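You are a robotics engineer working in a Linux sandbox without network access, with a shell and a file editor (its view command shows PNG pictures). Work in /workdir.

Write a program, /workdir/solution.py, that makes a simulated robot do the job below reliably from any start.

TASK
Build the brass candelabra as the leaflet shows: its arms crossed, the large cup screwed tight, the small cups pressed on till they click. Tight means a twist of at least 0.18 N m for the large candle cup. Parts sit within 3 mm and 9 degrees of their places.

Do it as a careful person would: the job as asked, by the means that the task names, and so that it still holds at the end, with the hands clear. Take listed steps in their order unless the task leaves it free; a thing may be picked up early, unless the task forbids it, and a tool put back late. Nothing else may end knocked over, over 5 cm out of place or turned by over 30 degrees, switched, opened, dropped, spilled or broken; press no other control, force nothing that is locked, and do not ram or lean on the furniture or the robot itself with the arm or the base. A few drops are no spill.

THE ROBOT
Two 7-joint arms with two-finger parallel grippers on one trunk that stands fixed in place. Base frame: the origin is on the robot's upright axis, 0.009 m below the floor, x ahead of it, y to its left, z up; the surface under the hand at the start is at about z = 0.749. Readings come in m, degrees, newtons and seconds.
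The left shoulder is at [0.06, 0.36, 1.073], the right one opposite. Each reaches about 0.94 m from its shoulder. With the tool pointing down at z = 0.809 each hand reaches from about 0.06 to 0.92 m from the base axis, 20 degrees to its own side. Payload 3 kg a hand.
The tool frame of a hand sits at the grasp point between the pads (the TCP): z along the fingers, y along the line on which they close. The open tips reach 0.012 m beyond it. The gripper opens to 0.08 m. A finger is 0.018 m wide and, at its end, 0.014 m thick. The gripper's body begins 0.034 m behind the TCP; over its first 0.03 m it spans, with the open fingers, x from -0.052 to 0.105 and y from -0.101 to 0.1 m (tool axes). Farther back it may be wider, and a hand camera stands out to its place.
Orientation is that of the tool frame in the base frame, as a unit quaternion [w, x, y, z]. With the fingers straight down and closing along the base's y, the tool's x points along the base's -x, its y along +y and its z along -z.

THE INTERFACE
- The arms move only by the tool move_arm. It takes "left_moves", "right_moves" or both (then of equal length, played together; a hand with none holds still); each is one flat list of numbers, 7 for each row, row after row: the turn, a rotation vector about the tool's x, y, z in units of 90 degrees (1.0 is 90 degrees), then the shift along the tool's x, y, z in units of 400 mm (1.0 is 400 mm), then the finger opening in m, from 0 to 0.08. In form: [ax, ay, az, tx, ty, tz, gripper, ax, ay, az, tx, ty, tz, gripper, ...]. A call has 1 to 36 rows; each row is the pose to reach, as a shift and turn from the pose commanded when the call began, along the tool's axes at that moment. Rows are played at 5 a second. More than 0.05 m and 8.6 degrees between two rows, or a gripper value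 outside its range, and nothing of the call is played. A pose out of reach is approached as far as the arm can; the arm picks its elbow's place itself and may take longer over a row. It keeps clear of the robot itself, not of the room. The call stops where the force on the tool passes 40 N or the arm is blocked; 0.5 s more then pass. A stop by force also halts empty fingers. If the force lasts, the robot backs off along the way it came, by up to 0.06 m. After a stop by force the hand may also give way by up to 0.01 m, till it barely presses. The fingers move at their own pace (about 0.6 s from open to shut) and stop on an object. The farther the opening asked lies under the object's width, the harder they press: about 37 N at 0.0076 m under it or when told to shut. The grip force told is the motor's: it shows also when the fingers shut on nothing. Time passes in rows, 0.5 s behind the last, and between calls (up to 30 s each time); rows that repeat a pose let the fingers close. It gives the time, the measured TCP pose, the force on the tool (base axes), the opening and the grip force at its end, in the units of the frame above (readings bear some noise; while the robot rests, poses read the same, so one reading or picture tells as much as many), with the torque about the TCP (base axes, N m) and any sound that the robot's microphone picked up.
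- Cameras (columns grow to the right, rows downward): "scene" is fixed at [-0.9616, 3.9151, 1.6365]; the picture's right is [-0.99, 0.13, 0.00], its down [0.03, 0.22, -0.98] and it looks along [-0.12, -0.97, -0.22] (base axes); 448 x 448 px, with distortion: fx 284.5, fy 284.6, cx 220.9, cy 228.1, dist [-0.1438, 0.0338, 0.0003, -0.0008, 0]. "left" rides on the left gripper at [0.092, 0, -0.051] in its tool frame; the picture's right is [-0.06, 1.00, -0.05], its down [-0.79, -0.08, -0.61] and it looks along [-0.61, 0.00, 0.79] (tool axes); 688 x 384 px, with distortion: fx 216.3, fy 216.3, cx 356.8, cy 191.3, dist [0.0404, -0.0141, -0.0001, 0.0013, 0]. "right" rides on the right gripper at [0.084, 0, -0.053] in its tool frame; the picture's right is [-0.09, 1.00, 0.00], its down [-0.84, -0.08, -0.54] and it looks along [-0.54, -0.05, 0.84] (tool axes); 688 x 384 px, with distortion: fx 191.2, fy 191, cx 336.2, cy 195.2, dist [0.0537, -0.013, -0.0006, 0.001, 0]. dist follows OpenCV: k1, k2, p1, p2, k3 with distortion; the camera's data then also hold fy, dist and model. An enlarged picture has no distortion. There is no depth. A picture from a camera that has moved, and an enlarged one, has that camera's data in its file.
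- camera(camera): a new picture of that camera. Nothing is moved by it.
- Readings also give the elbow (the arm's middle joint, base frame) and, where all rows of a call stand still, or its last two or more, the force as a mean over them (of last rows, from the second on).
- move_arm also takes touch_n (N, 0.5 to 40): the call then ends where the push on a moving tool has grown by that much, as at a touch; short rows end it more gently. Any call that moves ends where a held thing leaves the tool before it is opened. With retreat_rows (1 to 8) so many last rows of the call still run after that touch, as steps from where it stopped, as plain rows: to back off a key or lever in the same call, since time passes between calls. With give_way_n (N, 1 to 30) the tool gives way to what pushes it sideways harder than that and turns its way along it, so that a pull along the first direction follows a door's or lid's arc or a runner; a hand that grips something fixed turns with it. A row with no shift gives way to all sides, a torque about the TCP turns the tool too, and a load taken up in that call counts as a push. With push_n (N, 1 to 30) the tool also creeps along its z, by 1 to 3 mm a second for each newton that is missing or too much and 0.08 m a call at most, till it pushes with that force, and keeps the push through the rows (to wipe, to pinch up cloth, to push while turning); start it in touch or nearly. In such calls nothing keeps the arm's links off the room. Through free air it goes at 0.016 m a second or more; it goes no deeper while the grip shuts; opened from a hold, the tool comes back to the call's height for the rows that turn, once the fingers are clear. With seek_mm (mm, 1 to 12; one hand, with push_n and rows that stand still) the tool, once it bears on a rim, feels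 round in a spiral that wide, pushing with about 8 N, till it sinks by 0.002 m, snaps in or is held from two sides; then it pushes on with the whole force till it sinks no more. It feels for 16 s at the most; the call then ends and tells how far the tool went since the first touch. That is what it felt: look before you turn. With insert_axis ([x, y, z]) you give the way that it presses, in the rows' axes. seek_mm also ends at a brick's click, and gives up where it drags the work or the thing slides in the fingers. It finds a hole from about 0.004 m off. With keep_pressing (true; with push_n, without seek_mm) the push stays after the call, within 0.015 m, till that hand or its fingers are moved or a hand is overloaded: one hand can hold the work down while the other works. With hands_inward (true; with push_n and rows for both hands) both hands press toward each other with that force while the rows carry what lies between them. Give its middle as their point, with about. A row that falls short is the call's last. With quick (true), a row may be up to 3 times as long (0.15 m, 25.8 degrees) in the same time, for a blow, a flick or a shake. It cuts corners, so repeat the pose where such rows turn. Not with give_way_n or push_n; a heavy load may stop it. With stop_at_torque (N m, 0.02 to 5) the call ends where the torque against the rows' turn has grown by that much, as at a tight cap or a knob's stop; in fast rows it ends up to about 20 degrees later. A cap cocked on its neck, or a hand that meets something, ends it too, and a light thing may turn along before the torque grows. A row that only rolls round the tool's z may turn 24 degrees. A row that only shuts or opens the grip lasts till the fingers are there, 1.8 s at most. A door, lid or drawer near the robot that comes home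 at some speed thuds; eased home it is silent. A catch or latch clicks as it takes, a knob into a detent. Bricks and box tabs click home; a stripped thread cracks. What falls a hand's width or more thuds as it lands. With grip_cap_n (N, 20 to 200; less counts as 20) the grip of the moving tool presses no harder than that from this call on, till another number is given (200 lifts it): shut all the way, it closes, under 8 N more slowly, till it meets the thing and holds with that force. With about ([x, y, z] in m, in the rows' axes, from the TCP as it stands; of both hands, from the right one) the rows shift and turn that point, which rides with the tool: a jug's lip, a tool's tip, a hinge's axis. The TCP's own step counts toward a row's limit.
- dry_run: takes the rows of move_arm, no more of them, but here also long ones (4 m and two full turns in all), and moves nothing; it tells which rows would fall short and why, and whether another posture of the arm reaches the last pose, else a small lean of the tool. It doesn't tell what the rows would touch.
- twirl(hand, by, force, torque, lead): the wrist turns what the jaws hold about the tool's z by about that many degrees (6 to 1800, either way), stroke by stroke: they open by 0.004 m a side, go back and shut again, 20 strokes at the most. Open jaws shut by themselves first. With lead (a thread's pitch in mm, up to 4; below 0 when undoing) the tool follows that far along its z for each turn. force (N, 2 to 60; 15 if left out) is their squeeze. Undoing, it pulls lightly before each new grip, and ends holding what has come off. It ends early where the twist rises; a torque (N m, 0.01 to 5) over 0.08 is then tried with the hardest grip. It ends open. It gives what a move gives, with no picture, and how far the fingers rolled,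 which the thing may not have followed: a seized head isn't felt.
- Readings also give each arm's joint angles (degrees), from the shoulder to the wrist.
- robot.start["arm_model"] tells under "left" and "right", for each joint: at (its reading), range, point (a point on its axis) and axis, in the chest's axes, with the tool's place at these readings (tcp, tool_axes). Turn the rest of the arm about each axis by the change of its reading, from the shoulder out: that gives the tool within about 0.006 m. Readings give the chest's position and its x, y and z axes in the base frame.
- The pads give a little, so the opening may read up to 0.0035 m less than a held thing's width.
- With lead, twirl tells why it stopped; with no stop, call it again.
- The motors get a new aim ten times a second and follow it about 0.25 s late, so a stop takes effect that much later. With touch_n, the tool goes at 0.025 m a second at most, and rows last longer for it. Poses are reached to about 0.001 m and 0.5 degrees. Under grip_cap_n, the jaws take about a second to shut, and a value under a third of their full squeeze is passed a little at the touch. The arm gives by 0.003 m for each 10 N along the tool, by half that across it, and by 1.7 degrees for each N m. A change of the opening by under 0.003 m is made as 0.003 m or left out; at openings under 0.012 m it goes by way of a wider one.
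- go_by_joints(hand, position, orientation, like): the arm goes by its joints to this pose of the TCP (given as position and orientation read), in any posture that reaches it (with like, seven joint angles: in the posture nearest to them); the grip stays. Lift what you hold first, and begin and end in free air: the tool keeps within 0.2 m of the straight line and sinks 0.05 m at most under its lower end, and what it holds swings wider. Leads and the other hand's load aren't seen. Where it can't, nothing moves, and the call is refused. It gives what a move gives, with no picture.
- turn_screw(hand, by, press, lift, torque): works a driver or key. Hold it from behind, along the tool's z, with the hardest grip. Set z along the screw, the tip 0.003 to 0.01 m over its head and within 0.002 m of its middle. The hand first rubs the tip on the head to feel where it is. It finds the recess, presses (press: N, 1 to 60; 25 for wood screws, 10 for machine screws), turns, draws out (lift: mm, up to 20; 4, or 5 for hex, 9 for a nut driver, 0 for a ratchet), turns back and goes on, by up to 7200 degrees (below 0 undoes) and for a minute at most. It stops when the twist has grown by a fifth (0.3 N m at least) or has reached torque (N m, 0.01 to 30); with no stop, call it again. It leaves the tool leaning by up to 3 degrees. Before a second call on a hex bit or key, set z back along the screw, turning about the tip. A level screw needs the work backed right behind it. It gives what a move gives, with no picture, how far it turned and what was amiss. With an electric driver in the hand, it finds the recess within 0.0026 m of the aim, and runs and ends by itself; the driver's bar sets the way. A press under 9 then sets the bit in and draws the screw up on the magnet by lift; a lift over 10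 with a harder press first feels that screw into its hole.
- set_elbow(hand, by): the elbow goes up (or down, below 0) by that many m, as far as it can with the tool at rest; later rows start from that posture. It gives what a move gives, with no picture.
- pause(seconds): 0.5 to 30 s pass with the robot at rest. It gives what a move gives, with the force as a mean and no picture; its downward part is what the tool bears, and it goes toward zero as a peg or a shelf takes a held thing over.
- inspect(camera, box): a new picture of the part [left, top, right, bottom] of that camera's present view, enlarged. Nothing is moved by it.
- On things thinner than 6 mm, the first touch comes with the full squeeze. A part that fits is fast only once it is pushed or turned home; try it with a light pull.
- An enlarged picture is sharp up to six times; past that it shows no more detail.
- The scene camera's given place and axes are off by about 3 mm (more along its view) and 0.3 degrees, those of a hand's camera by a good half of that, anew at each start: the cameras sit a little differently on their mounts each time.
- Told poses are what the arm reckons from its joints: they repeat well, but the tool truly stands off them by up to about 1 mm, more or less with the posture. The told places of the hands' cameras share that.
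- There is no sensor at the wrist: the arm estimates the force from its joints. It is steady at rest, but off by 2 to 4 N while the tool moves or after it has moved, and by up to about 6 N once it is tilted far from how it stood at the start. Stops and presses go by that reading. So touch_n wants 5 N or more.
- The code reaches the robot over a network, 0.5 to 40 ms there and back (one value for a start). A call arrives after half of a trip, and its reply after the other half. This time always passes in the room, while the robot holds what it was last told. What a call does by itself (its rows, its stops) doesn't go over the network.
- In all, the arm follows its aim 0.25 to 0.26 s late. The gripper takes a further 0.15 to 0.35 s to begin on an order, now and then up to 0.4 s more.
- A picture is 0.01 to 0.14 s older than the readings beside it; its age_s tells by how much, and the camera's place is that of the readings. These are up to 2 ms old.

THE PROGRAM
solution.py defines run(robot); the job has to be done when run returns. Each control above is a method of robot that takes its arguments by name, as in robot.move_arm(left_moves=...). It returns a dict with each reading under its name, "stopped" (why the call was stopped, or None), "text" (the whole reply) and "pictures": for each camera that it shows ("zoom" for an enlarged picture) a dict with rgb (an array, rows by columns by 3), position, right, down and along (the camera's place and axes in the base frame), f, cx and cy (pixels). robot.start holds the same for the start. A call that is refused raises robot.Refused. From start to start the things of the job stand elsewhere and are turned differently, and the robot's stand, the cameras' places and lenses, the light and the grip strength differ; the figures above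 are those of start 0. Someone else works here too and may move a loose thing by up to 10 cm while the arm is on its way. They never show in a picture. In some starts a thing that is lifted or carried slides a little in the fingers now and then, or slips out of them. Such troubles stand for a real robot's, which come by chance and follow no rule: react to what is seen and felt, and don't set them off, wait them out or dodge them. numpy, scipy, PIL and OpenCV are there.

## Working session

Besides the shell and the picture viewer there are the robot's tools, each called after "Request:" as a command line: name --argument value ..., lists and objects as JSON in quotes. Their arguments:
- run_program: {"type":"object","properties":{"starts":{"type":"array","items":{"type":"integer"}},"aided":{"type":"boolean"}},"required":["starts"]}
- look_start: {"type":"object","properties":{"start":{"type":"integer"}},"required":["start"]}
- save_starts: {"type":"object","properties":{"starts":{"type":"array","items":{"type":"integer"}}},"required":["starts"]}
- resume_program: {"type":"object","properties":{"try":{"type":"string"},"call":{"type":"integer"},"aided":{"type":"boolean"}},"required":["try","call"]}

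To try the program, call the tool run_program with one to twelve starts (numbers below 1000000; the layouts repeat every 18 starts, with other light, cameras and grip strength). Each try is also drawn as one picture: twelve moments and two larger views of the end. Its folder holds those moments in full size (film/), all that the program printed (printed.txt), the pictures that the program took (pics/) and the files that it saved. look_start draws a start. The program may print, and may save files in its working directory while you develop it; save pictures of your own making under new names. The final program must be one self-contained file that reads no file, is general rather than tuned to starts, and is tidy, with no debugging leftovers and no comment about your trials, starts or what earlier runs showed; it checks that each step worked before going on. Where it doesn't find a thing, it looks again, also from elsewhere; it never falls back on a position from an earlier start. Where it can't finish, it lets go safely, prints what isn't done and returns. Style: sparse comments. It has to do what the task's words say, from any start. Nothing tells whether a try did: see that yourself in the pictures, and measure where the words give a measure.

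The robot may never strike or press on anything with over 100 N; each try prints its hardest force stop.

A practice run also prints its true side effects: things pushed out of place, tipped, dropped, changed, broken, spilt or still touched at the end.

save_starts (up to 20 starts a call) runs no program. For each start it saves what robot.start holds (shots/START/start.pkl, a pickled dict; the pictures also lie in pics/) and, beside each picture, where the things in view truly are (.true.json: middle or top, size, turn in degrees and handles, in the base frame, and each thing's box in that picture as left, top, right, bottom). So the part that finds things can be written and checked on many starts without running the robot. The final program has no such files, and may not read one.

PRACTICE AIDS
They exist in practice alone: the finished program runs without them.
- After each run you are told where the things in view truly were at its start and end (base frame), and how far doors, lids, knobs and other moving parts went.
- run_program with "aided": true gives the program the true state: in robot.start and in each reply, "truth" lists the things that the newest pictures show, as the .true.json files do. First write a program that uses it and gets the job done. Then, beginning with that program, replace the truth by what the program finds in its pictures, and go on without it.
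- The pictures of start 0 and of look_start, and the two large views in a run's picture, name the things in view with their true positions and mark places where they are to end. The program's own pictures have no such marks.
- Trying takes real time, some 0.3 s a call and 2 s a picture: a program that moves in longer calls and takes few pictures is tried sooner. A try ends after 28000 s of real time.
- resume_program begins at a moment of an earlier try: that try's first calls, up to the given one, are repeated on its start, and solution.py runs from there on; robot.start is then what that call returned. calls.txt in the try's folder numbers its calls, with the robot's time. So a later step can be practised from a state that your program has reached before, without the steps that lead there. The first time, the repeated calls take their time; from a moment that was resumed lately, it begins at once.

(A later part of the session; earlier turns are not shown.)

```bash
cd /workdir && cat src/c_arms.py src/d_bench.py
```

```text
# ---------------------------------------------------------------- arms

DOWN = np.diag([-1.0, 1.0, -1.0])
WIDE = 0.08
TRUNK_FRONT, TRUNK_TOP = 0.12, 1.1


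def attitude(yaw, tilt=0.0):
    """The tool pointing down, tilted so that its camera rises, then turned about the vertical."""
    return turn_z(yaw) @ turn_y(tilt) @ DOWN


def hand_boxes(opening):
    """The gripper as boxes (low and high corner) in the tool frame; the last four are the fingers."""
    inner = opening / 2
    finger = [[(-0.009, inner, -0.012), (0.009, inner + 0.015, 0.012)],
              [(-0.011, inner + 0.008, -0.034), (0.011, inner + 0.03, -0.012)]]
    body = [[(-0.016, -0.101, -0.046), (0.016, 0.101, -0.034)], [(-0.03, -0.103, -0.105), (0.03, 0.103, -0.046)],
            [(-0.053, -0.04, -0.09), (-0.02, 0.04, -0.045)], [(0.06, -0.06, -0.06), (0.1, 0.06, -0.043)],
            [(0.02, -0.06, -0.11), (0.125, 0.06, -0.058)]]
    return np.sort(np.r_[body, finger, np.multiply(finger, [1, -1, 1])], axis=1)


def box_distance(points, boxes):
    outside = np.maximum(boxes[:, 0] - points[:, None], points[:, None] - boxes[:, 1])
    return np.linalg.norm(np.maximum(outside, 0), axis=-1)


def sweep(change):
    """About how far the gripper moves (m) for a change of the joint angles."""
    return np.linalg.norm(np.radians(change) * [0.6, 0.6, 0.5, 0.5, 0.25, 0.25, 0.12], axis=-1)


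class Linkage:
    def __init__(self, model, chest, chest_axes):
        self.points = chest + np.array(model["point"]) @ chest_axes
        self.axes = unit(np.array(model["axis"]) @ chest_axes)
        self.tcp = chest + np.array(model["tcp"]) @ chest_axes
        self.tool = (np.array(model["tool_axes"]) @ chest_axes).T
        self.zero, self.limits = np.array(model["at"]), np.array(model["range"]).T
        self.shoulder = self.points[0]

    def forward(self, joints):
        """For rows of joint angles: the joints' points and axes, and the tool's place and axes."""
        R, shift, points, axes = np.tile(np.eye(3), (len(joints), 1, 1)), 0.0, [], []
        for point, axis, angle in zip(self.points, self.axes, np.radians(joints - self.zero).T[..., None, None]):
            points.append(R @ point + shift)
            axes.append(R @ axis)
            skew = np.cross(np.eye(3), axis)
            R = R @ (np.eye(3) + np.sin(angle) * skew + (1 - np.cos(angle)) * (skew @ skew))
            shift = points[-1] - R @ point
        return np.stack(points, 1), np.stack(axes, 1), R @ self.tcp + shift, R @ self.tool

    def inverse(self, poses):
        """Elbow-up joint angles for the poses, and how awkward each is (infinite if out of reach)."""
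        goals, frames = (np.array(column) for column in zip(*poses))
        joints, used = np.tile([0.0, 20, 0, 110, 0, 50, 0], (len(goals), 1)), [0, 1, 3, 4, 5]
        joints[:, 0] = [heading(goal - self.shoulder) * self.axes[0, 2] for goal in goals]
        for _ in range(30):
            points, axes, p, R = self.forward(joints)
            error = np.c_[goals - p, 0.3 * (frames[..., 2] - R[..., 2])]
            J = np.concatenate([np.cross(axes, p[:, None] - points), 0.3 * np.cross(axes, R[:, None, :, 2])], -1)
            J = J[:, used]
            change = np.linalg.solve(J @ J.transpose(0, 2, 1) + 2e-4 * np.eye(5), J @ error[..., None])[..., 0]
            joints[:, used] += np.degrees(change) / np.maximum(1, np.abs(change).max(1, keepdims=True) / 0.35)
            joints[:, 3] = np.maximum(joints[:, 3], 38)
        local = np.einsum("nij,ni->nj", R, frames[..., 0])
        roll = np.degrees(np.arctan2(local[:, 1], local[:, 0])) * np.sign(self.axes[6] @ self.tool[:, 2])
        middle = self.limits[:, 6].mean()
        joints[:, 6] = middle + wrap(roll - middle)
        room = np.minimum(joints - self.limits[0], self.limits[1] - joints).min(1)
        strain = (np.clip(1 - room / 25, 0, None) ** 2 + np.clip(1 - (joints[:, 3] - 38) / 25, 0, None) ** 2
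                  + (joints[:, 4] / 90) ** 2 + 0.1 * ((joints[:, 6] - middle) / 160) ** 2)
        return joints, np.where((room > 6) & (np.linalg.norm(error, axis=1) < 0.001), strain, np.inf)

    def balls(self, points, axes, side):
        """Centres and radii of balls that cover the forearm and the wrist."""
        elbow, wrist, flange, inward = points[:, 3], points[:, 4], points[:, 6], -side * axes[:, 5]
        ahead = axes[:, 4] * np.sign(((wrist - elbow) * axes[:, 4]).sum(1, keepdims=True))
        back = axes[:, 6] * np.sign(((wrist - flange) * axes[:, 6]).sum(1, keepdims=True))
        balls = [(flange + k * back, 0.055) for k in (0.02, 0.055, 0.09, 0.125, 0.15)]
        balls += [(wrist + k * inward, 0.062) for k in (-0.005, 0.04, 0.08)]
        balls += [(wrist - k * ahead + 0.06 * inward, 0.058) for k in (0.05, 0.1, 0.15)]
        balls += [(wrist - k * ahead, 0.07) for k in (0.17, 0.24, 0.31, 0.38)]
        return np.stack([centre for centre, _ in balls], 1), np.array([radius for _, radius in balls])


class Obstacles:
    def __init__(self, points, table_z, wall):
        self.points, self.table_z, self.wall = points, table_z, wall
        self.tree = cKDTree(points)

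    def room(self, points):
        """The distance from the wall and from the robot's trunk."""
        trunk = np.maximum(points[..., 0] - TRUNK_FRONT, points[..., 2] - TRUNK_TOP)
        return np.minimum(self.wall[3] - points @ self.wall[:3], trunk)

    def distance(self, points):
        return self.tree.query(points, distance_upper_bound=0.12)[0]


class Link:
    """The robot and its latest readings."""

    def __init__(self, robot):
        self.robot, self.readings, self.clicked = robot, dict(robot.start), False

    def call(self, control, **arguments):
        try:
            reply = getattr(self.robot, control)(**arguments)
        except self.robot.Refused as refusal:
            raise Trouble(f"{control} was refused: {refusal}") from refusal
        self.readings.update(reply)
        self.clicked |= any(sound in str(reply.get("heard")) for sound in ("snap", "click"))
        return reply


class Hand:
    def __init__(self, name, link):
        self.name, self.link, self.side, start = name, link, SIDE[name], link.readings
        self.linkage = Linkage(start["arm_model"][name], np.array(start["chest position"]),
                               np.array(start["chest axes"]))
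        self.grip, self.load, self.eye_error = WIDE, None, np.zeros(6)
        self.lens = camera_of(start["pictures"][name]).carried(-self.R.T @ self.p, self.R.T)
        self.park = np.array([0.33, self.side * 0.62, 1.18]), attitude(self.side * 20)
        self.park_joints = self.linkage.inverse([self.park])[0][0]
        self.aim, self.failures, self.way_out, self.at_rest = self.park, [], 0.0, True

    def reading(self, name):
        return np.array(self.link.readings[f"{self.name}_{name}"], float)

    @property
    def p(self):
        return self.reading("position")

    @property
    def R(self):
        return Rotation.from_quat(np.roll(self.reading("orientation"), -1)).as_matrix()

    @property
    def opening(self):
        return float(self.reading("opening"))

    @property
    def joints(self):
        return self.reading("joint angles")

    def shot_of(self, picture):
        return Shot(picture["rgb"], camera_of(picture).adjusted(self.eye_error), (self.p, self.R), self.opening)

    def photo(self):
        return self.shot_of(self.link.call("camera", camera=self.name)["pictures"][self.name])

    def zoom(self, points, margin):
        """An enlarged picture of the points, with that margin (m) around them."""
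        if not self.at_rest:
            self.act("pause", seconds=0.5)
        camera = self.lens.carried(self.p, self.R)
        pixels, size = camera.project(points), np.array(camera.size)
        pixels = pixels[camera.shows(pixels, -20)]
        if not len(pixels):
            raise Trouble("the place to look at is out of view")
        border = margin * camera.focus[0] / max(0.05, (points.mean(0) - camera.p) @ camera.R[:, 2])
        half = size * np.clip(((np.ptp(pixels, axis=0) + 2 * border) / size).max(), 1 / 6, 0.99) / 2
        middle = np.clip((pixels.min(0) + pixels.max(0)) / 2, half, size - half)
        box = np.r_[middle - half, middle + half].tolist()
        return self.shot_of(self.link.call("inspect", camera=self.name, box=box)["pictures"]["zoom"])

    def act(self, control, **arguments):
        reply = self.link.call(control, **arguments)
        self.at_rest = control == "pause"
        if self.load is not None and (self.opening < 0.012 or "left the tool" in str(reply["stopped"])):
            name, self.load, self.way_out = self.load.shape.name, None, 0.04
            self.set_grip(max(0.03, self.opening + 0.012))
            raise Slip(f"the {name} slipped out of the fingers")
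        return reply

    def play(self, rows, **options):
        moves = [float(number) for row in rows for number in (*row, self.grip)]
        options = {name: value for name, value in options.items() if value is not None}
        return self.act("move_arm", **{f"{self.name}_moves": moves}, **options)

    def move(self, p, R=None, step=0.02, **options):
        """A straight move in rows of at most that step."""
        spin, shift = turn_vector(self.R.T @ (self.R if R is None else R)), (p - self.p) @ self.R
        count = int(np.clip(np.ceil(max(norm(shift) / step, norm(spin) / 6)), 1, 36))
        return self.play([np.r_[spin / 90, shift / 0.4] * (k + 1) / count for k in range(count)], **options)

    def settle(self, p, R, within=0.0003):
        for gain in (1, 0.7, 0.6, 0.6):
            if norm(p - self.p) < within and norm(turn_vector(self.R.T @ R)) < 0.5:
                break
            self.move(self.p + gain * (p - self.p), R, 0.01)

        self.grip = float(np.clip(opening, 0, WIDE))
        return self.play(np.zeros((2, 6)))

    def let_go(self):
        self.load, self.way_out = None, 0.06
        self.set_grip(self.opening + 0.012)
        self.withdraw()

    def reach_in(self, p, R, way_out):
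        """Brings the open fingers round a thing, from which they have to draw back that far."""
        self.way_out = way_out
        self.move(p, R, 0.005, touch_n=8)
        if norm(p - self.p) > 0.004:
            raise Trouble(f"the {self.name} hand met something")

    def withdraw(self):
        """Draws the fingers back from the thing that they are round."""
        back, self.way_out = self.way_out, 0.0
        if back:
            self.move(self.p - back * self.R[:, 2] + 0.002 * UP, step=0.011)

    def swing(self, p, R, joints):
        orientation = np.roll(Rotation.from_matrix(R).as_quat(), 1)
        return self.act("go_by_joints", hand=self.name, position=p.tolist(), orientation=orientation.tolist(),
                        like=joints.tolist())

    def skin(self):
        """Points on the gripper, the wrist and the forearm when they are parked."""
        centres, radii = self.linkage.balls(*self.linkage.forward(self.park_joints[None])[:2], self.side)
        around = unit(np.r_[corners([-1] * 3, [1] * 3), np.eye(3), -np.eye(3)])
        gripper = self.park[0] + np.concatenate([corners(*box) for box in hand_boxes(WIDE)]) @ self.park[1].T
        return np.r_[(centres[0, :, None] + radii[:, None, None] * around).reshape(-1, 3), gripper]

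    def clearance(self, joints, obstacles, opening, load=None, airborne=False):
        """For rows of joint angles, the room (m) that is left beyond the safety margins."""
        points, axes, places, frames = self.linkage.forward(joints)
        centres, radii = self.linkage.balls(points, axes, self.side)
        gaps = np.min([obstacles.distance(centres), obstacles.room(centres), centres[..., 2] - obstacles.table_z], 0)
        gaps = (gaps - radii).min(1) - 0.008
        boxes = hand_boxes(opening)
        margins = np.r_[np.full(len(boxes) - 4, 0.006), np.full(4, 0.002)]
        cargo = np.zeros((0, 3)) if load is None else load.world(load.shape.skin[::2])
        outer = np.concatenate([cargo, *itertools.starmap(corners, boxes)])
        for i, (p, R) in enumerate(zip(places, frames)):
            near = (obstacles.points[obstacles.tree.query_ball_point(p - 0.04 * R[:, 2], 0.19)] - p) @ R
            gaps[i] = min((box_distance(near, boxes) - margins).min(initial=gaps[i]),
                          obstacles.room(p + outer @ R.T).min(),
                          obstacles.distance(p + cargo @ R.T).min(initial=1) - 0.004,
                          p[2] + (outer @ R[2]).min() - obstacles.table_z - 0.006 if airborne else 1)
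        return gaps

    def route(self, p, R, obstacles):
        """The joint angles at the corners of a short and clear way to the pose."""
        def gaps_at(joints):
            return self.clearance(joints, obstacles, self.opening, self.load, airborne=True)

        @functools.cache
        def comfort(i, j):
            """The least room on a leg, but for what can't be helped near the way's ends."""
            way = np.linspace(nodes[i], nodes[j], int(sweep(nodes[i] - nodes[j]) / 0.015) + 2)
            gaps = gaps_at(way)
            return gaps[gaps < (ends + 0.03 * sweep(way[:, None] - nodes[:2])).min(1) - 0.001].min(initial=1)

        shifts = [np.zeros(3), *ring(0.05, 0, 6), *ring(0.13, 0, 6)]
        levels = obstacles.table_z + np.array([0.12, 0.2, 0.3, 0.38, 0.46])
        joints, strain = self.linkage.inverse(
            [(p, R)] + [(np.r_[a[:2], z] + shift, A) for a, A in ((self.p, self.R), (p, R))
                        for z in (a[2], *levels[levels > a[2] + 0.02]) for shift in shifts])
        if not np.isfinite(strain[0]):
            raise Trouble(f"the {self.name} arm does not reach there")
        vias = joints[1:][strain[1:] < 2]
        nodes = np.r_[[self.joints], joints[:1], vias[gaps_at(vias) > 0.004]]
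        ends = gaps_at(nodes[:2])
        for wanted in (0.02, 0.008, 0.0) if ends[1] > -0.003 else ():
            lengths = sweep(nodes[:, None] - nodes) + 0.15
            for _ in range(250):
                before, way = dijkstra(lengths, indices=1, return_predecessors=True)[1], [0]
                if before[0] < 0:
                    break
                while way[-1] != 1:
                    way.append(before[way[-1]])
                blocked = next((leg for leg in zip(way, way[1:]) if comfort(*leg) < wanted), None)
                if blocked is None:
                    dbg('      route', len(way), wanted, ends, comfort.cache_info().misses) if wanted < 0.02 or comfort.cache_info().misses > 60 else 0  #D
                    return nodes[way]
                lengths[blocked] = lengths[blocked[::-1]] = np.inf
                lengths[:, [node for node in blocked if node > 1]] += 0.04
        raise Trouble(f"there is no clear way for the {self.name} arm")

    def travel(self, p, R, obstacles):
        """Goes by short legs, as only on these the joints are sure to move evenly."""
        self.aim = p, R
        way = self.route(p, R, obstacles)
        stops = np.concatenate([np.linspace(a, b, int(np.abs(b - a)[:6].max() / 45) + 2)[1:]
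                                for a, b in zip(way, way[1:])])
        for place, axes, joints in zip(*self.linkage.forward(stops)[2:], stops):
            if self.swing(place, axes, joints)["stopped"]:
                raise Upset(f"the {self.name} arm was stopped on its way")

# ---------------------------------------------------------------- the table and what is on it

CELL = 0.005
PLAN = np.stack(np.meshgrid(np.arange(0.1, 1.35, CELL), np.arange(-0.95, 0.95, CELL), indexing="ij"), -1)
RESTS = {TALL: (0, 98, 180), BALL: (0, 90), SPOOL: (0, 90), PAN: (0, 180), LARGE: (0, 80, 89, 180),
         SMALL: (0, 75, 89, 180), LONG: (0, 76, 158), SHORT: (0, 76, 158)}
LEAFLET_HEIGHT, LEAFLET_SLOPE = 0.3, 1.5


def largest_patch(mask):
    count, labels, stats, _ = cv2.connectedComponentsWithStats(mask.astype(np.uint8))
    return labels == 1 + stats[1:, cv2.CC_STAT_AREA].argmax() if count > 1 else mask > 0


class Bench:
    def __init__(self):
        self.z, self.scale = 0.745, 0.001
        self.foot, self.loose, self.fitted = None, [], []
        self.leaflet = np.zeros((0, 3))
        # Till the table is mapped, it is taken to fill the hands' reach.
        self.borders = np.array([[1, 0, 0, 0.95], [0, 1, 0, 0.3], [-1, 0, 0, -0.35], [0, -1, 0, 0.3]])

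    def cells(self, height=0.0):
        return np.dstack([PLAN, np.full(PLAN.shape[:2], self.z + height)])

    def on_foot(self, body):
        return body.carried(self.foot.p, self.foot.R)

    def built(self):
        return [self.foot, *map(self.on_foot, self.fitted)] if self.foot else []

    def all_of(self, shape):
        return [part for part in self.loose if part.shape is shape]

    def holds(self, shapes):
        return all(len(self.all_of(shape)) >= shapes.count(shape) for shape in shapes)

    def inset(self, points):
        """How far the points lie inside the table's edges."""
        return (self.borders[:, 3] - points @ self.borders[:, :3].T).min(-1)

    def resting(self, shape, spot, yaw=0.0, tilt=0.0):
        body = Body(shape, np.zeros(3), turn_z(yaw) @ turn_x(tilt), self.scale)
        return body.moved(np.r_[spot[:2] - body.centre[:2], self.z - body.lowest])

    def bare_mat(self, shot):
        pixels = shot.camera.project(self.cells())
        return largest_patch(grow(grow(shot.open_at(pixels) & (sample(shot.unlike, pixels) < 0.6), -1), 1))

    def find_disc(self, shots):
        """Where the shots best show a disc of the foot's size with mat around it."""
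        total, count = np.zeros((2, *PLAN.shape[:2]), np.float32)
        for shot in shots:
            pixels = shot.camera.project(self.cells(0.006))
            total += shot.open_at(pixels) * (sample(shot.unlike, pixels) > 1)
            count += shot.open_at(pixels)
        radius = CELL * np.hypot(*np.mgrid[-17:18, -17:18])
        inner, outer = radius < 0.052, (radius > 0.068) & (radius < 0.085)
        match = cv2.filter2D((total + 0.01) / (count + 0.01), -1, inner / inner.sum() - outer / outer.sum())
        match = cv2.GaussianBlur(match, (0, 0), 1.0)
        return self.cells().reshape(-1, 3)[match.argmax()]

    def map_out(self, shots):
        """Finds the table's edges, and the leaflet as the one large patch on it that never shows the mat."""
        mat = np.any([self.bare_mat(shot) for shot in shots], 0)
        self.mat = mat  #D
        patch = PLAN[largest_patch(grow(mat, -4))].astype(np.float32)
        yaw = wrap(cv2.minAreaRect(patch * 1000)[2], 90)
        normals = np.array([turn_z(yaw + 90 * k)[:, 0] for k in range(4)])
        self.borders = np.c_[normals, np.percentile(patch @ normals[:, :2].T, 99.7, axis=0) + 4 * CELL]
        cells = self.cells()
        covered = ~mat & (self.inset(cells) > 0) & (np.linalg.norm(cells - self.foot.p, axis=-1) > 0.07)
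        core = largest_patch(grow(covered, -8))
        if not core.any():
            return
        ground = cells[covered & (grow(core, 12) > 0)]
        centre = cells[core]
        facing = max((turn_z(angle)[:, 0] for angle in range(-40, 41)),
                     key=lambda way: (centre @ way < (centre @ way).min() + 0.012).sum())
        heights = np.minimum(LEAFLET_SLOPE * (ground @ facing - (centre @ facing).min() + 9.5 * CELL), LEAFLET_HEIGHT)
        solid = np.concatenate([ground[heights >= h] + h * UP for h in np.arange(0, LEAFLET_HEIGHT, 0.012)])
        solid = np.unique(np.round(solid / 0.012), axis=0) * 0.012
        self.leaflet = solid[cKDTree(solid).query_ball_point(solid, 0.013, return_length=True) < 7]

    def obstacles(self, bodies, hands):
        points = [body.world(body.shape.skin) for body in bodies] + [hand.skin for hand in hands]
        return Obstacles(np.concatenate(points + [self.leaflet]), self.z, self.borders[0])

    def screen(self, camera, bodies):
        """The pixels that these bodies or the leaflet cover."""
        mask = camera.draw([camera.project(self.leaflet)] if len(self.leaflet) else [])
        for body in bodies:
            camera.outline(body, mask)
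        return mask

    def is_gone(self, shot, body):
        pixels = shot.camera.project(body.world(0.7 * body.shape.skin + 0.15 * body.shape.height * UP)
                                     if body.shape not in ARMS else body.world(body.shape.skin))
        seen = shot.open_at(pixels)
        return seen.mean() > 0.5 and (sample(shot.unlike, pixels[seen]) > 0.7).mean() < 0.5

    def strangers(self, shot, known):
        """The outlines, on the table, of things in the picture that are none of the known ones."""
        camera = shot.camera
        places = camera.on_level(camera.grid(), self.z + 0.015)
        pixel = (places - camera.p) @ camera.R[:, 2] / camera.focus[0]
        steep = np.linalg.norm(places - camera.p, axis=-1) < 1.8 * (camera.p[2] - self.z)
        usable = steep & (shot.hidden == 0) & camera.shows(camera.grid())
        per_mm = 0.001 / np.median(pixel[usable]) if usable.any() else 1
        odd = (shot.unlike > 1) & usable & (self.inset(places) > 0.018)
        odd &= grow(self.screen(camera, known), 4 * per_mm) == 0
        count, labels = cv2.connectedComponents(grow(odd, 4 * per_mm))
        found = []
        for label in range(1, count):
            blob = odd & (labels == label)
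            if (pixel[blob & shot.brassy] ** 2).sum() > 1.5e-4 and usable[labels == label].all():
                found.append(places[blob])
        return sorted(found, key=len, reverse=True)

    def guesses(self, outline):
        spot = outline.mean(0)
        way = np.linalg.svd(outline - spot, full_matrices=False)[2][0]
        length = np.ptp(outline @ way)
        for shape, tilt in ((shape, tilt) for shape in RESTS for tilt in RESTS[shape]):
            if shape not in ARMS:
                yaws = range(0, 360, 15) if 0 < tilt < 180 else [0]
            else:
                yaws = heading(way) + np.arange(0, 360 if tilt else 180, 3) if length > 0.12 else []
                yaws = [yaw for yaw in yaws if abs(wrap(yaw - heading(way), 180)) < 20]
            yield from (self.resting(shape, spot, yaw, tilt) for yaw in yaws)

    def recognise(self, shot, outline, known):
        """The parts that the thing with this outline may be, the likeliest first."""
        spot, pixel, band = outline.mean(0), 0.001, 3
        view = shot.camera.facing(spot, np.linalg.norm(outline - spot, axis=1).max() + 0.03, pixel)
        source = shot.camera.project(view.p + view.rays(view.grid()))
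        clear = shot.open_at(source) & (self.screen(view, known) == 0)
        filled = np.where(clear, np.clip(2 * sample(shot.unlike, source) - 1.3, 0, 1), 0.25).astype(np.float32)
        ranked = []
        for body in self.guesses(outline):
            mask = view.outline(body)
            rim = grow(mask, band) - mask
            left, top, width, height = cv2.boundingRect(rim)
            inner = mask - 0.7 * grow(mask, -band)
            template = (inner / inner.sum() - rim / rim.sum())[top:top + height, left:left + width]
            _, match, _, at = cv2.minMaxLoc(cv2.matchTemplate(filled, template.astype(np.float32), cv2.TM_CCORR))
            centre = view.on_level(view.project(body.centre) + at - (left, top), body.centre[2])
            if np.linalg.norm(outline[:, :2] - centre[:2], axis=1).min() < 0.02:
                ranked.append((match + 0.2 * (body.shape in ARMS), body.moved(centre - body.centre)))
        found = []
        for match, body in sorted(ranked, key=lambda entry: -entry[0]):
            if match > 0.5 and len(found) < 8 and not any(body.resembles(other) for other in found):
                found.append(locate_loose([shot], body, 3))
                found[-1].score += 0.5 * (min(match, 1) - 1)
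        return sorted(found, key=lambda body: -body.score)
```

```bash
cd /workdir && cat src/e_plans.py src/f_scout.py
```

```text
# ---------------------------------------------------------------- choosing grasps and places

PAD = 0.003
FINGER_ROOM = 0.014
HOVER, LIFT = 0.09, 0.03
YAWS = range(0, 360, 15)
TILTS = (-35, -30, -20, -10, 0, 10, 20, 30, 45, 52, 60)
# Where the pads hold a part, and its width there.
HOLDS = {TALL: (55, 26), BALL: (14, 36), SPOOL: (21, 26), LONG: (11.5, 24), SHORT: (11.5, 24), PAN: (12, 52),
         LARGE: (29, 30), SMALL: (22, 26)}
FALLEN_HOLDS = {**HOLDS, TALL: (24, 36), PAN: (-6, 22), LONG: (28, 40), SHORT: (28, 40)}
ROD_HOLD = 192
RIGHTS_ITSELF = {TALL: 12, BALL: 25, SPOOL: 22, LONG: 20, SHORT: 20, PAN: 92, LARGE: 16, SMALL: 16}


@functools.cache
def lowest_tcp(tilt):
    """The least height of the TCP over the table at this tilt."""
    points = np.concatenate([corners(*box) for box in hand_boxes(WIDE)])
    return 0.002 - (points @ attitude(0, tilt).T)[:, 2].min()


def tilt_costs(shape):
    """A slanted hold lets the rod pass the palm, so that the lowest parts need not fall far."""
    if shape in (TALL, BALL):
        return {45: 0, 30: 0.6, 0: 1.8, 10: 2, -10: 2, 20: 2, -20: 2.1, -30: 2.3}
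    if shape is SMALL:
        return {0: 0, 10: 1, -10: 1, 20: 2.5, -20: 2.5, 30: 4}
    return {0: 0, 10: 0.4, -10: 0.4, 20: 0.8, -20: 0.9, 30: 1.3, -30: 1.6, 45: 2}


def rest_tilt(body):
    """The tilt at which the body comes to rest if it is let go on the table."""
    rests = [0] if body.tilt < RIGHTS_ITSELF[body.shape] else RESTS[body.shape]
    return min(rests, key=lambda rest: abs(rest - body.tilt))


def post_under(seat):
    """The rod or peg that a part at this seat is put on, and the height of its top over the seat."""
    if seat.shape is SMALL:
        return Body(SAUCER, seat.on_axis(-CUP_SEAT), seat.R, seat.scale), PEG - CUP_SEAT
    height = STACK[seat.shape]
    return Body(rod_shape(max(height, 150)), seat.on_axis(-height), seat.R, seat.scale), TIP - height


def release_height(seat, load):
    """How far over its seat (mm) the load has to be let go, before the post's top meets the gripper."""
    top = post_under(seat)[1]
    lengths = np.arange(0, top + 2, 2.0)
    gaps = box_distance(load.world(np.outer(lengths, UP)), hand_boxes(WIDE)[:-4]).min(1)
    return top - lengths[(gaps < 0.008).argmax() - 1] if (gaps < 0.008).any() else 0.0


class Grasp:
    def __init__(self, hand, part, yaw, tilt, end=0):
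        self.hand, self.part, self.yaw, self.tilt = hand, part, yaw, tilt
        height, width = (HOLDS if part.tilt < 10 else FALLEN_HOLDS)[part.shape]
        self.point, self.width = (end * ARMS.get(part.shape, 0), 0, height), width * part.scale
        self.opening = self.width + FINGER_ROOM

    def pose(self, back=0.0):
        R = attitude(heading(self.part.R[:, 0]) + self.yaw, self.tilt)
        p = self.part.world(self.point) - PAD * R[:, 2]
        return np.r_[p[:2], max(p[2], self.part.lowest + lowest_tcp(self.tilt))] - back * R[:, 2], R

    @property
    def load(self):
        return self.part.seen_from(*self.pose())

    def fits(self):
        return box_distance(self.load.world(self.part.shape.skin), hand_boxes(self.opening)).min() > 0.002


def grasp_families(hand, part, tilt):
    """Lists of grasps; those of one list hold the part alike."""
    if 10 < part.tilt < 170:
        families = [[Grasp(hand, part, yaw, tilt, end)] for yaw in (90, 270) for end in (1, -1)[:1 + (part.shape in ARMS)]]
    else:
        families = [[Grasp(hand, part, yaw, tilt) for yaw in ((0, 180) if part.shape in ARMS else YAWS)]]
    return [family for family in families if family[0].fits()]


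def cheapest(options):
    return min(options, key=lambda option: option[0], default=(np.inf, None))


def chosen(option, what):
    if not np.isfinite(option[0]):
        raise Trouble(f"no arm can {what}")
    return option[1]


class Planner:
    """Its choices are pairs of a cost and what was chosen; an infinite cost means that there is no way."""

    def __init__(self, bench, hands):
        self.bench, self.hands = bench, hands

    def among(self, hand, bodies):
        return self.bench.obstacles(bodies, [other for other in self.hands if other is not hand])

    def obstacles(self, hand, without=None, built=None):
        bodies = self.bench.loose + (built or self.bench.built())
        return self.among(hand, [body for body in bodies if body is not without])

    @staticmethod
    def rate(hand, poses, obstacles, opening, ways_out=()):
        """The cost of each pose, together with those that lie (up, back) from it."""
        costs = np.zeros(len(poses))
        failed = [sum(norm(p - q) < 0.13 and np.trace(R.T @ Q) > 2.9 for q, Q in hand.failures) for p, R in poses]
        for up, back in ((0, 0), *ways_out):
            left = np.flatnonzero(np.isfinite(costs))
            if len(left):
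                joints, strain = hand.linkage.inverse([(p + up * UP - back * R[:, 2], R)
                                                       for p, R in (poses[i] for i in left)])
                gaps = np.zeros(len(left))
                gaps[strain < np.inf] = hand.clearance(joints[strain < np.inf], obstacles, opening)
                tight = np.where(gaps > 0, 2 * np.clip(1 - gaps / 0.02, 0, 1) ** 2, np.inf)
                costs[left] = np.maximum(costs[left], strain + tight)
        return costs + 0.5 * np.array(failed)

    def rate_grasps(self, grasps, obstacles):
        return self.rate(grasps[0].hand, [grasp.pose() for grasp in grasps], obstacles, grasps[0].opening,
                         ((0, HOVER), (0, HOVER / 2), (LIFT, 0)))

    def best_grasp(self, family, built=None):
        return cheapest(zip(self.rate_grasps(family, self.obstacles(family[0].hand, family[0].part, built)), family))

    def hardship(self, part, built=None):
        """The cost of the best grasp on the part, or 1 if there is an easy one."""
        best = np.inf
        for tilt, hand in itertools.product(tilt_costs(part.shape) if part.tilt < 10 else TILTS, self.hands):
            for family in grasp_families(hand, part, tilt) if best > 1 else ():
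                best = min(best, self.best_grasp(family, built)[0])
        return max(best, 1)

    def in_the_way(self, part):
        """A thing that blocks the way to the part, and points along the lane that the arm needs."""
        bench, options = self.bench, []
        others = [body for body in bench.loose + bench.built() if body is not part]
        efforts = np.array([2 if body in bench.loose else np.inf if bench.fitted else 8 for body in others])
        for hand in self.hands:
            grasps = [grasp for tilt in TILTS for family in grasp_families(hand, part, tilt) for grasp in family]
            costs = self.rate_grasps(grasps, self.among(hand, []))
            grasps, costs = list(itertools.compress(grasps, costs < np.inf)), costs[costs < np.inf]
            blocks = np.isinf([self.rate_grasps(grasps, self.among(hand, [body])) for body in others if grasps])
            for cost, grasp, blocked in zip(costs, grasps, blocks.T):
                if blocked.any():
                    options.append((cost + efforts[blocked].sum(), (grasp, others[blocked.argmax()])))
        grasp, blocker = chosen(cheapest(options), f"get at the {part.shape.name}")
        linkage = grasp.hand.linkage
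        points, axes = linkage.forward(linkage.inverse([grasp.pose(), grasp.pose(HOVER)])[0])[:2]
        lane = np.r_[linkage.balls(points, axes, grasp.hand.side)[0].reshape(-1, 3), [part.centre]]
        return blocker, lane[lane[:, 2] < bench.z + 0.1 + blocker.shape.height * blocker.scale]

    def best_mounting(self, hand, tilt, seat, built=None):
        """The tool's axes for putting a part, held at this tilt, on its seat."""
        grasp = Grasp(hand, self.bench.resting(seat.shape, seat.p), 0, tilt)
        load, (_, top) = grasp.load, post_under(seat)
        height = release_height(seat, load)
        frames = [attitude(heading(seat.R[:, 0]) + yaw, tilt) for yaw in ((0, 180) if seat.shape in ARMS else YAWS)]
        built = [body for body in built or self.bench.built() if body.shape is not FOOT and norm(body.p - seat.p) > 1e-6]
        obstacles = self.obstacles(hand, built=built + [self.bench.foot.with_shape(DISC)])
        costs = self.rate(hand, [(seat.on_axis(height) - R @ load.p, R) for R in frames], obstacles, grasp.opening,
                          (((top - height + 15) * seat.scale, 0), (0, 0.06)))
        return cheapest(zip(costs, frames))

    def mountings(self, seat, built=None):
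        for (tilt, extra), hand in itertools.product(tilt_costs(seat.shape).items(), self.hands):
            cost, R = self.best_mounting(hand, tilt, seat, built)
            yield extra + cost, (hand, tilt, R)

    def direct(self, parts, seat):
        """A grasp on one of the parts and the tool's axes at the seat."""
        best = np.inf, None
        for tilt, extra in tilt_costs(seat.shape).items():
            for hand in self.hands if extra < best[0] else ():
                cost, R = self.best_mounting(hand, tilt, seat)
                for part in parts:
                    if part.tilt < 10 and extra + cost < best[0]:
                        more, grasp = cheapest(map(self.best_grasp, grasp_families(hand, part, tilt)))
                        best = cheapest([best, (extra + cost + more, (grasp, R))])
        return best

    def free_spots(self, hand, part, takers, lane=()):
        """A few roomy places for the part, off the lane, that this hand and one of the takers reach well."""
        bench, spots = self.bench, self.bench.cells()[::4, ::4].reshape(-1, 3)
        size = part.shape.radius * part.scale

        def stretch(arm):
            distance = np.linalg.norm((spots - arm.linkage.shoulder)[:, :2], axis=1)
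            return 30 * np.clip(np.abs(distance - 0.57) - 0.13, 0, None)

        def crowding(point, wish):
            return np.clip(wish - np.linalg.norm((spots - point)[:, :2], axis=1), 0, None)

        room = self.obstacles(hand, part).tree.query(spots + 0.015 * UP)[0] - size
        costs = (stretch(hand) + np.min([stretch(taker) for taker in takers], 0) + 15 * np.clip(0.1 - room, 0, None)
                 + 25 * crowding(bench.foot.p, 0.21 + size) * (part is not bench.foot) - crowding(part.p, 2) + 2
                 + 60 * np.max([crowding(point, 0.15) for point in lane], 0, initial=0)
                 + 20 * np.clip(0.08 + size - bench.inset(spots), 0, None))
        costs[(room < 0.025) | (bench.inset(spots) < 0.04 + size)] = np.inf
        for _ in range(3):
            cost, spot = costs.min(), spots[costs.argmin()]
            costs[np.linalg.norm(spots - spot, axis=1) < 0.12] = np.inf
            yield cost, spot

    def best_setting(self, hand, load, spots, obstacles):
        """A pose that sets the load on one of the spots, as nearly upright as can be."""
        shape, best, choices = load.shape, (np.inf, None), []
        for tilt in TILTS:
            body = load.carried(np.zeros(3), attitude(0, tilt))
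            rest = rest_tilt(body)
            fall, off = max(0, lowest_tcp(tilt) + body.lowest), abs(body.tilt - rest) / RIGHTS_ITSELF[shape]
            if fall < 0.009 and off < 1:
                choices.append((rest / 12 + 1.5 * off ** 2 + 200 * fall + abs(tilt) / 200, tilt, fall - body.lowest))
        for (extra, tilt, height), (more, spot) in itertools.product(sorted(choices), spots):
            if extra + more < best[0]:
                frames = [attitude(yaw, tilt) for yaw in YAWS]
                poses = [(spot - R @ load.centre * [1, 1, 0] + height * UP, R) for R in frames]
                costs = self.rate(hand, poses, obstacles, 0.06, ((0.04, 0), (0, 0.06)))
                best = cheapest([best, *zip(costs + extra + more, poses)])
        return best

    def indirect(self, parts, takers, lane=()):
        """A grasp on one of the parts, and spots for it where one of the takers gets at it."""
        best = np.inf, None
        for part, hand in itertools.product(parts, self.hands):
            spots, obstacles = list(self.free_spots(hand, part, takers, lane)), self.obstacles(hand, part)
            for tilt in sorted(TILTS, key=abs, reverse=part.tilt > 10):
                for family in grasp_families(hand, part, tilt) if spots[0][0] + 0.2 < best[0] else ():
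                    cost, grasp = self.best_grasp(family)
                    if cost + spots[0][0] < best[0]:
                        cost += self.best_setting(hand, grasp.load, spots, obstacles)[0]
                        best = cheapest([best, (cost, (grasp, spots))])
        return best

    def foot_move(self, lane):
        """A hand, its axes and the spot to which it can carry the foot by the rod."""
        foot, options = self.bench.foot, []
        for hand, other in (self.hands, self.hands[::-1]):
            obstacles, frames = self.obstacles(hand, foot), [attitude(yaw) for yaw in YAWS]
            for extra, spot in self.free_spots(hand, foot, [other], lane):
                costs = sum(self.rate(hand, [(p + ROD_HOLD * foot.scale * UP, R) for R in frames], obstacles, 0.03,
                                      [(0.07, 0)]) for p in np.linspace(foot.p, spot, 4))
                options += [(extra + cost, (hand, R, spot)) for cost, R in zip(costs, frames)]
        return cheapest(options)

    def turning(self, seat):
        """A hand and its axes for screwing the large cup, with the wrist in the middle of its range."""
        options = []
        for hand in self.hands:
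            R = attitude(heading(seat.p - hand.linkage.shoulder) + hand.side * hand.linkage.limits[:, 6].mean())
            poses = [(seat.on_axis(35), turn_z(yaw) @ R) for yaw in (0, -35, 35, -70, 70)]
            options.append((self.rate(hand, poses, self.obstacles(hand), 0.06, [(0.04, 0)]).max(), (hand, R)))
        return cheapest(options)

    def takers(self, seat):
        options = list(self.mountings(seat))
        return {hand for cost, (hand, _, _) in options if cost <= cheapest(options)[0] + 1}

    def seats(self):
        """Where the parts belong, in the foot's frame and the leaflet's order; the long arm points the handier way."""
        bench, layouts = self.bench, []
        for yaw in (0, 90):
            stack = {shape: Body(shape, height * bench.scale * UP, turn_z(yaw + 90 * (shape is SHORT)), bench.scale)
                     for shape, height in STACK.items()}
            cups = [Body(SMALL, stack[arm].world((end * ARMS[arm], 0, CUP_SEAT)), stack[arm].R, bench.scale)
                    for arm in (SHORT, LONG) for end in (1, -1)]
            built, cost = [bench.on_foot(seat) for seat in stack.values()], 0
            for seat in map(bench.on_foot, cups):
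                cost += min(8, cheapest(self.mountings(seat, built))[0])
            layouts.append((cost, [*stack.values(), *cups]))
        return cheapest(layouts)[1]

    def viewpoint(self, hand, point, distance, yaw=None, tilt=0):
        """A pose from which the hand sees the point, near the yaw and tilt that are wished."""
        angles = list(itertools.product(YAWS, (-25, -12, 0, 15, 30)))
        poses = [(point - distance * R[:, 2], R) for R in itertools.starmap(attitude, angles)]
        wishes = [abs(t - tilt) / 15 + (0 if yaw is None else abs(wrap(y - yaw)) / 25) for y, t in angles]
        return cheapest(zip(self.rate(hand, poses, self.obstacles(hand), WIDE) + wishes, poses))

    def sightings(self, hand, post, R):
        """Two places near the post from which the camera sees it past the load."""
        tip, obstacles, options = post.on_axis(post.shape.height), self.obstacles(hand), []
        shifts = np.concatenate([ring(radius, gap, 10) for radius in (0.025, 0.045) for gap in (0.016, 0.035)])
        places = tip + shifts - R @ hand.load.p
        joints, strain = hand.linkage.inverse([(p, R) for p in places])
        usable = (strain < np.inf) & (hand.clearance(joints, obstacles, hand.opening, hand.load) > 0.004)
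        for p, shift in zip(places[usable], shifts[usable]):
            camera = hand.lens.carried(p, R)
            hidden = grow(camera.outline(hand.load.carried(p, R), camera.fingers((p, R), hand.opening)), 3)
            pixels = camera.project(post.world(post.shape.skin))
            seen = camera.shows(pixels, 8) & (sample(hidden, pixels) == 0)
            options.append((5 * norm(shift) - 2 * seen.mean(), p, unit(camera.p - tip)))
        pairs = itertools.combinations(options, 2)
        return cheapest((a[0] + b[0] - 4 * min(norm(a[2] - b[2]), 0.5), (a[1], b[1])) for a, b in pairs)


# ---------------------------------------------------------------- looking round

LOOKOUTS = (((0.58, 0.38), (0.58, 0.1)), ((0.45, 0.22), (0.7, 0.2), (0.5, -0.08), (0.6, 0.55)))
# Yaw, tilt and distance of the hand.
FOOT_VIEWS = ((0, 10, 0.24), (0, 30, 0.05), (0, -25, 0.05), (90, 0, 0.1), (-30, 0, 0.04), (-150, 15, 0.05))


class Scout:
    """Finds the things on the table."""

    def __init__(self, bench, hands, planner):
        self.bench, self.hands, self.planner = bench, hands, planner
        self.mat_tones, self.doubts = {}, []

    def travel(self, hand, p, R):
        for other in self.hands:
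            if other is not hand and norm(other.p - other.park[0]) > 0.02:
                other.travel(*other.park, self.planner.obstacles(other))
        hand.travel(p, R, self.planner.obstacles(hand))

    def view(self, hand, point, distance, yaw, tilt):
        self.travel(hand, *chosen(self.planner.viewpoint(hand, point, distance, yaw, tilt), "get a close look"))

    def on_mat(self, hand, shot):
        cells = self.bench.cells()[::2, ::2].reshape(-1, 3)
        self.mat_tones.setdefault(hand, shot.tell_from_mat(cells[self.bench.inset(cells) > 0], self.mat_tones.get(hand)))
        return shot

    def lookouts(self, places, hands):
        for hand, (x, y) in itertools.product(hands, places):
            self.travel(hand, np.array([x, hand.side * y, self.bench.z + 0.455]), attitude(0, 25))
            if hand.grip < WIDE:
                hand.set_grip(WIDE)
            yield hand

    def find_foot(self):
        """The foot's disc, roughly, and the pictures that were taken of the table."""
        bench, shots = self.bench, []
        for places in LOOKOUTS:
            shots += [self.on_mat(hand, hand.photo()) for hand in self.lookouts(places, self.hands)]
            disc = fit_size(shots, Body(DISC, bench.find_disc(shots), np.eye(3), bench.scale), 20)
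            dbg('disc', disc.p, disc.scale, disc.score)  #D
            if disc.score > GOOD_FIT:
                return disc, shots
        raise Trouble("the foot is not to be seen")

    def study_foot(self, hand):
        """Measures the foot from all sides, and with it how the hand's camera sits."""
        bench, foot, views = self.bench, self.bench.foot, []
        outward, hand.eye_error = heading(foot.p - hand.linkage.shoulder), np.zeros(6)
        for yaw, tilt, distance in FOOT_VIEWS:
            self.view(hand, foot.on_axis(TIP), distance, outward + hand.side * yaw, tilt)
            views.append((hand.zoom(foot.world(DISC.hull), 0.012), hand.zoom(foot.world(rod_shape(165).hull), 0.014)))
        bench.foot, hand.eye_error = calibrate(foot, *zip(*views))
        dbg('foot', hand.name, bench.foot.p, heading(bench.foot.R[:, 0]), bench.foot.scale * 1e3, hand.eye_error * [1e3, 1e3, 1e3, 1, 1, 1])  #D
        return bench.foot

    def study_arm(self, arm):
        """Measures where the candelabra stands by an arm that is on it."""
        hand, shots = self.hands[0], []
        for yaw in (-40, 40):
            self.view(hand, self.bench.foot.on_axis(TIP), 0.08, yaw, 15)
            shots.append(hand.zoom(arm.world(ring(arm.shape.radius, HUB, 12)), 0.01))
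        found = best_fit(locate(shots, arm.moved(spin=yaw * UP), (2, 2, 0), (0, 0, 3), 8) for yaw in range(-90, 90, 5))
        dbg('arm', found.p, found.score, heading(found.R[:, 0]))  #D
        if found.score < GOOD_FIT:
            raise Trouble("the candelabra is not to be made out")
        self.bench.foot = self.bench.foot.seen_from(arm.p, arm.R).carried(found.p, found.R)

    def get_bearings(self):
        bench = self.bench
        disc, shots = self.find_foot()
        if bench.foot is None:
            bench.foot, bench.z = disc.with_shape(FOOT), disc.p[2]
            bench.map_out(shots)
        bench.foot = bench.foot.moved((disc.p - bench.foot.p) * [1, 1, 0])
        arms = [body for body in bench.built() if body.shape in ARMS]
        if arms:
            self.study_arm(arms[0])
            return
        first, second = map(self.study_foot, self.hands[::-1])
        if norm((first.p - second.p)[:2]) > 0.005:
            raise Trouble("the hands see the foot in different places")
        spin = wrap(heading(first.R[:, 0]) - heading(second.R[:, 0]), 90) / 2
        bench.foot = second.moved((first.p - second.p) / 2, spin * UP, (first.scale / second.scale - 1) / 2)
        bench.z, bench.scale = bench.foot.p[2], bench.foot.scale

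    def look(self, hand):
        """Brings the list of loose parts up to date with what the hand sees from where it is."""
        bench, shot = self.bench, self.on_mat(hand, hand.photo())
        unhidden = shot.behind(*bench.built())
        dbg('  gone', [p.shape.name for p in bench.loose if bench.is_gone(unhidden, p)]) if any(bench.is_gone(unhidden, p) for p in bench.loose) else 0  #D
        bench.loose = [part for part in bench.loose if not bench.is_gone(unhidden, part)]
        for outline in bench.strangers(shot, bench.built() + bench.loose)[:14]:
            close = self.on_mat(hand, hand.zoom(outline, 0.02))
            found = bench.recognise(close, outline, bench.built() + bench.loose)
            dbg('  see', outline.mean(0), [(f.shape.name, round(f.tilt), round(f.score, 2)) for f in found[:2]])  #D
            if found and found[0].score > max([GOOD_FIT] + [other.score + 0.06 for other in found[1:]]):
                bench.loose.append(found[0])
            else:
                self.doubts.append(outline.mean(0))

    def look_closer(self):
        """Gives hands that stand over the things that could not be made out."""
        seen, doubts, self.doubts = [], self.doubts, []
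        for spot in doubts:
            if all(norm((spot - place)[:2]) > 0.03 for place in seen + [part.centre for part in self.bench.loose]):
                seen.append(spot)
                inward = heading(self.bench.foot.p - spot)
                views = {hand: self.planner.viewpoint(hand, spot, 0.2, inward, 15) for hand in self.hands}
                hand = min(views, key=lambda hand: views[hand][0])
                if np.isfinite(views[hand][0]) and len(seen) < 8:
                    self.travel(hand, *views[hand][1])
                    yield hand

    def survey(self, wanted):
        """Looks round, from more and more places, till all of the wanted shapes are found."""
        bench, self.doubts = self.bench, []
        hands = sorted(self.hands, key=lambda hand: -norm(hand.p - hand.park[0]))
        for places in LOOKOUTS:
            bench.loose = [part for part in bench.loose if len(bench.all_of(part.shape)) <= wanted.count(part.shape)]
            stations = itertools.chain(self.lookouts(places[::-1], hands), self.look_closer())
            while not bench.holds(wanted) and (hand := next(stations, None)):
                self.look(hand)
```

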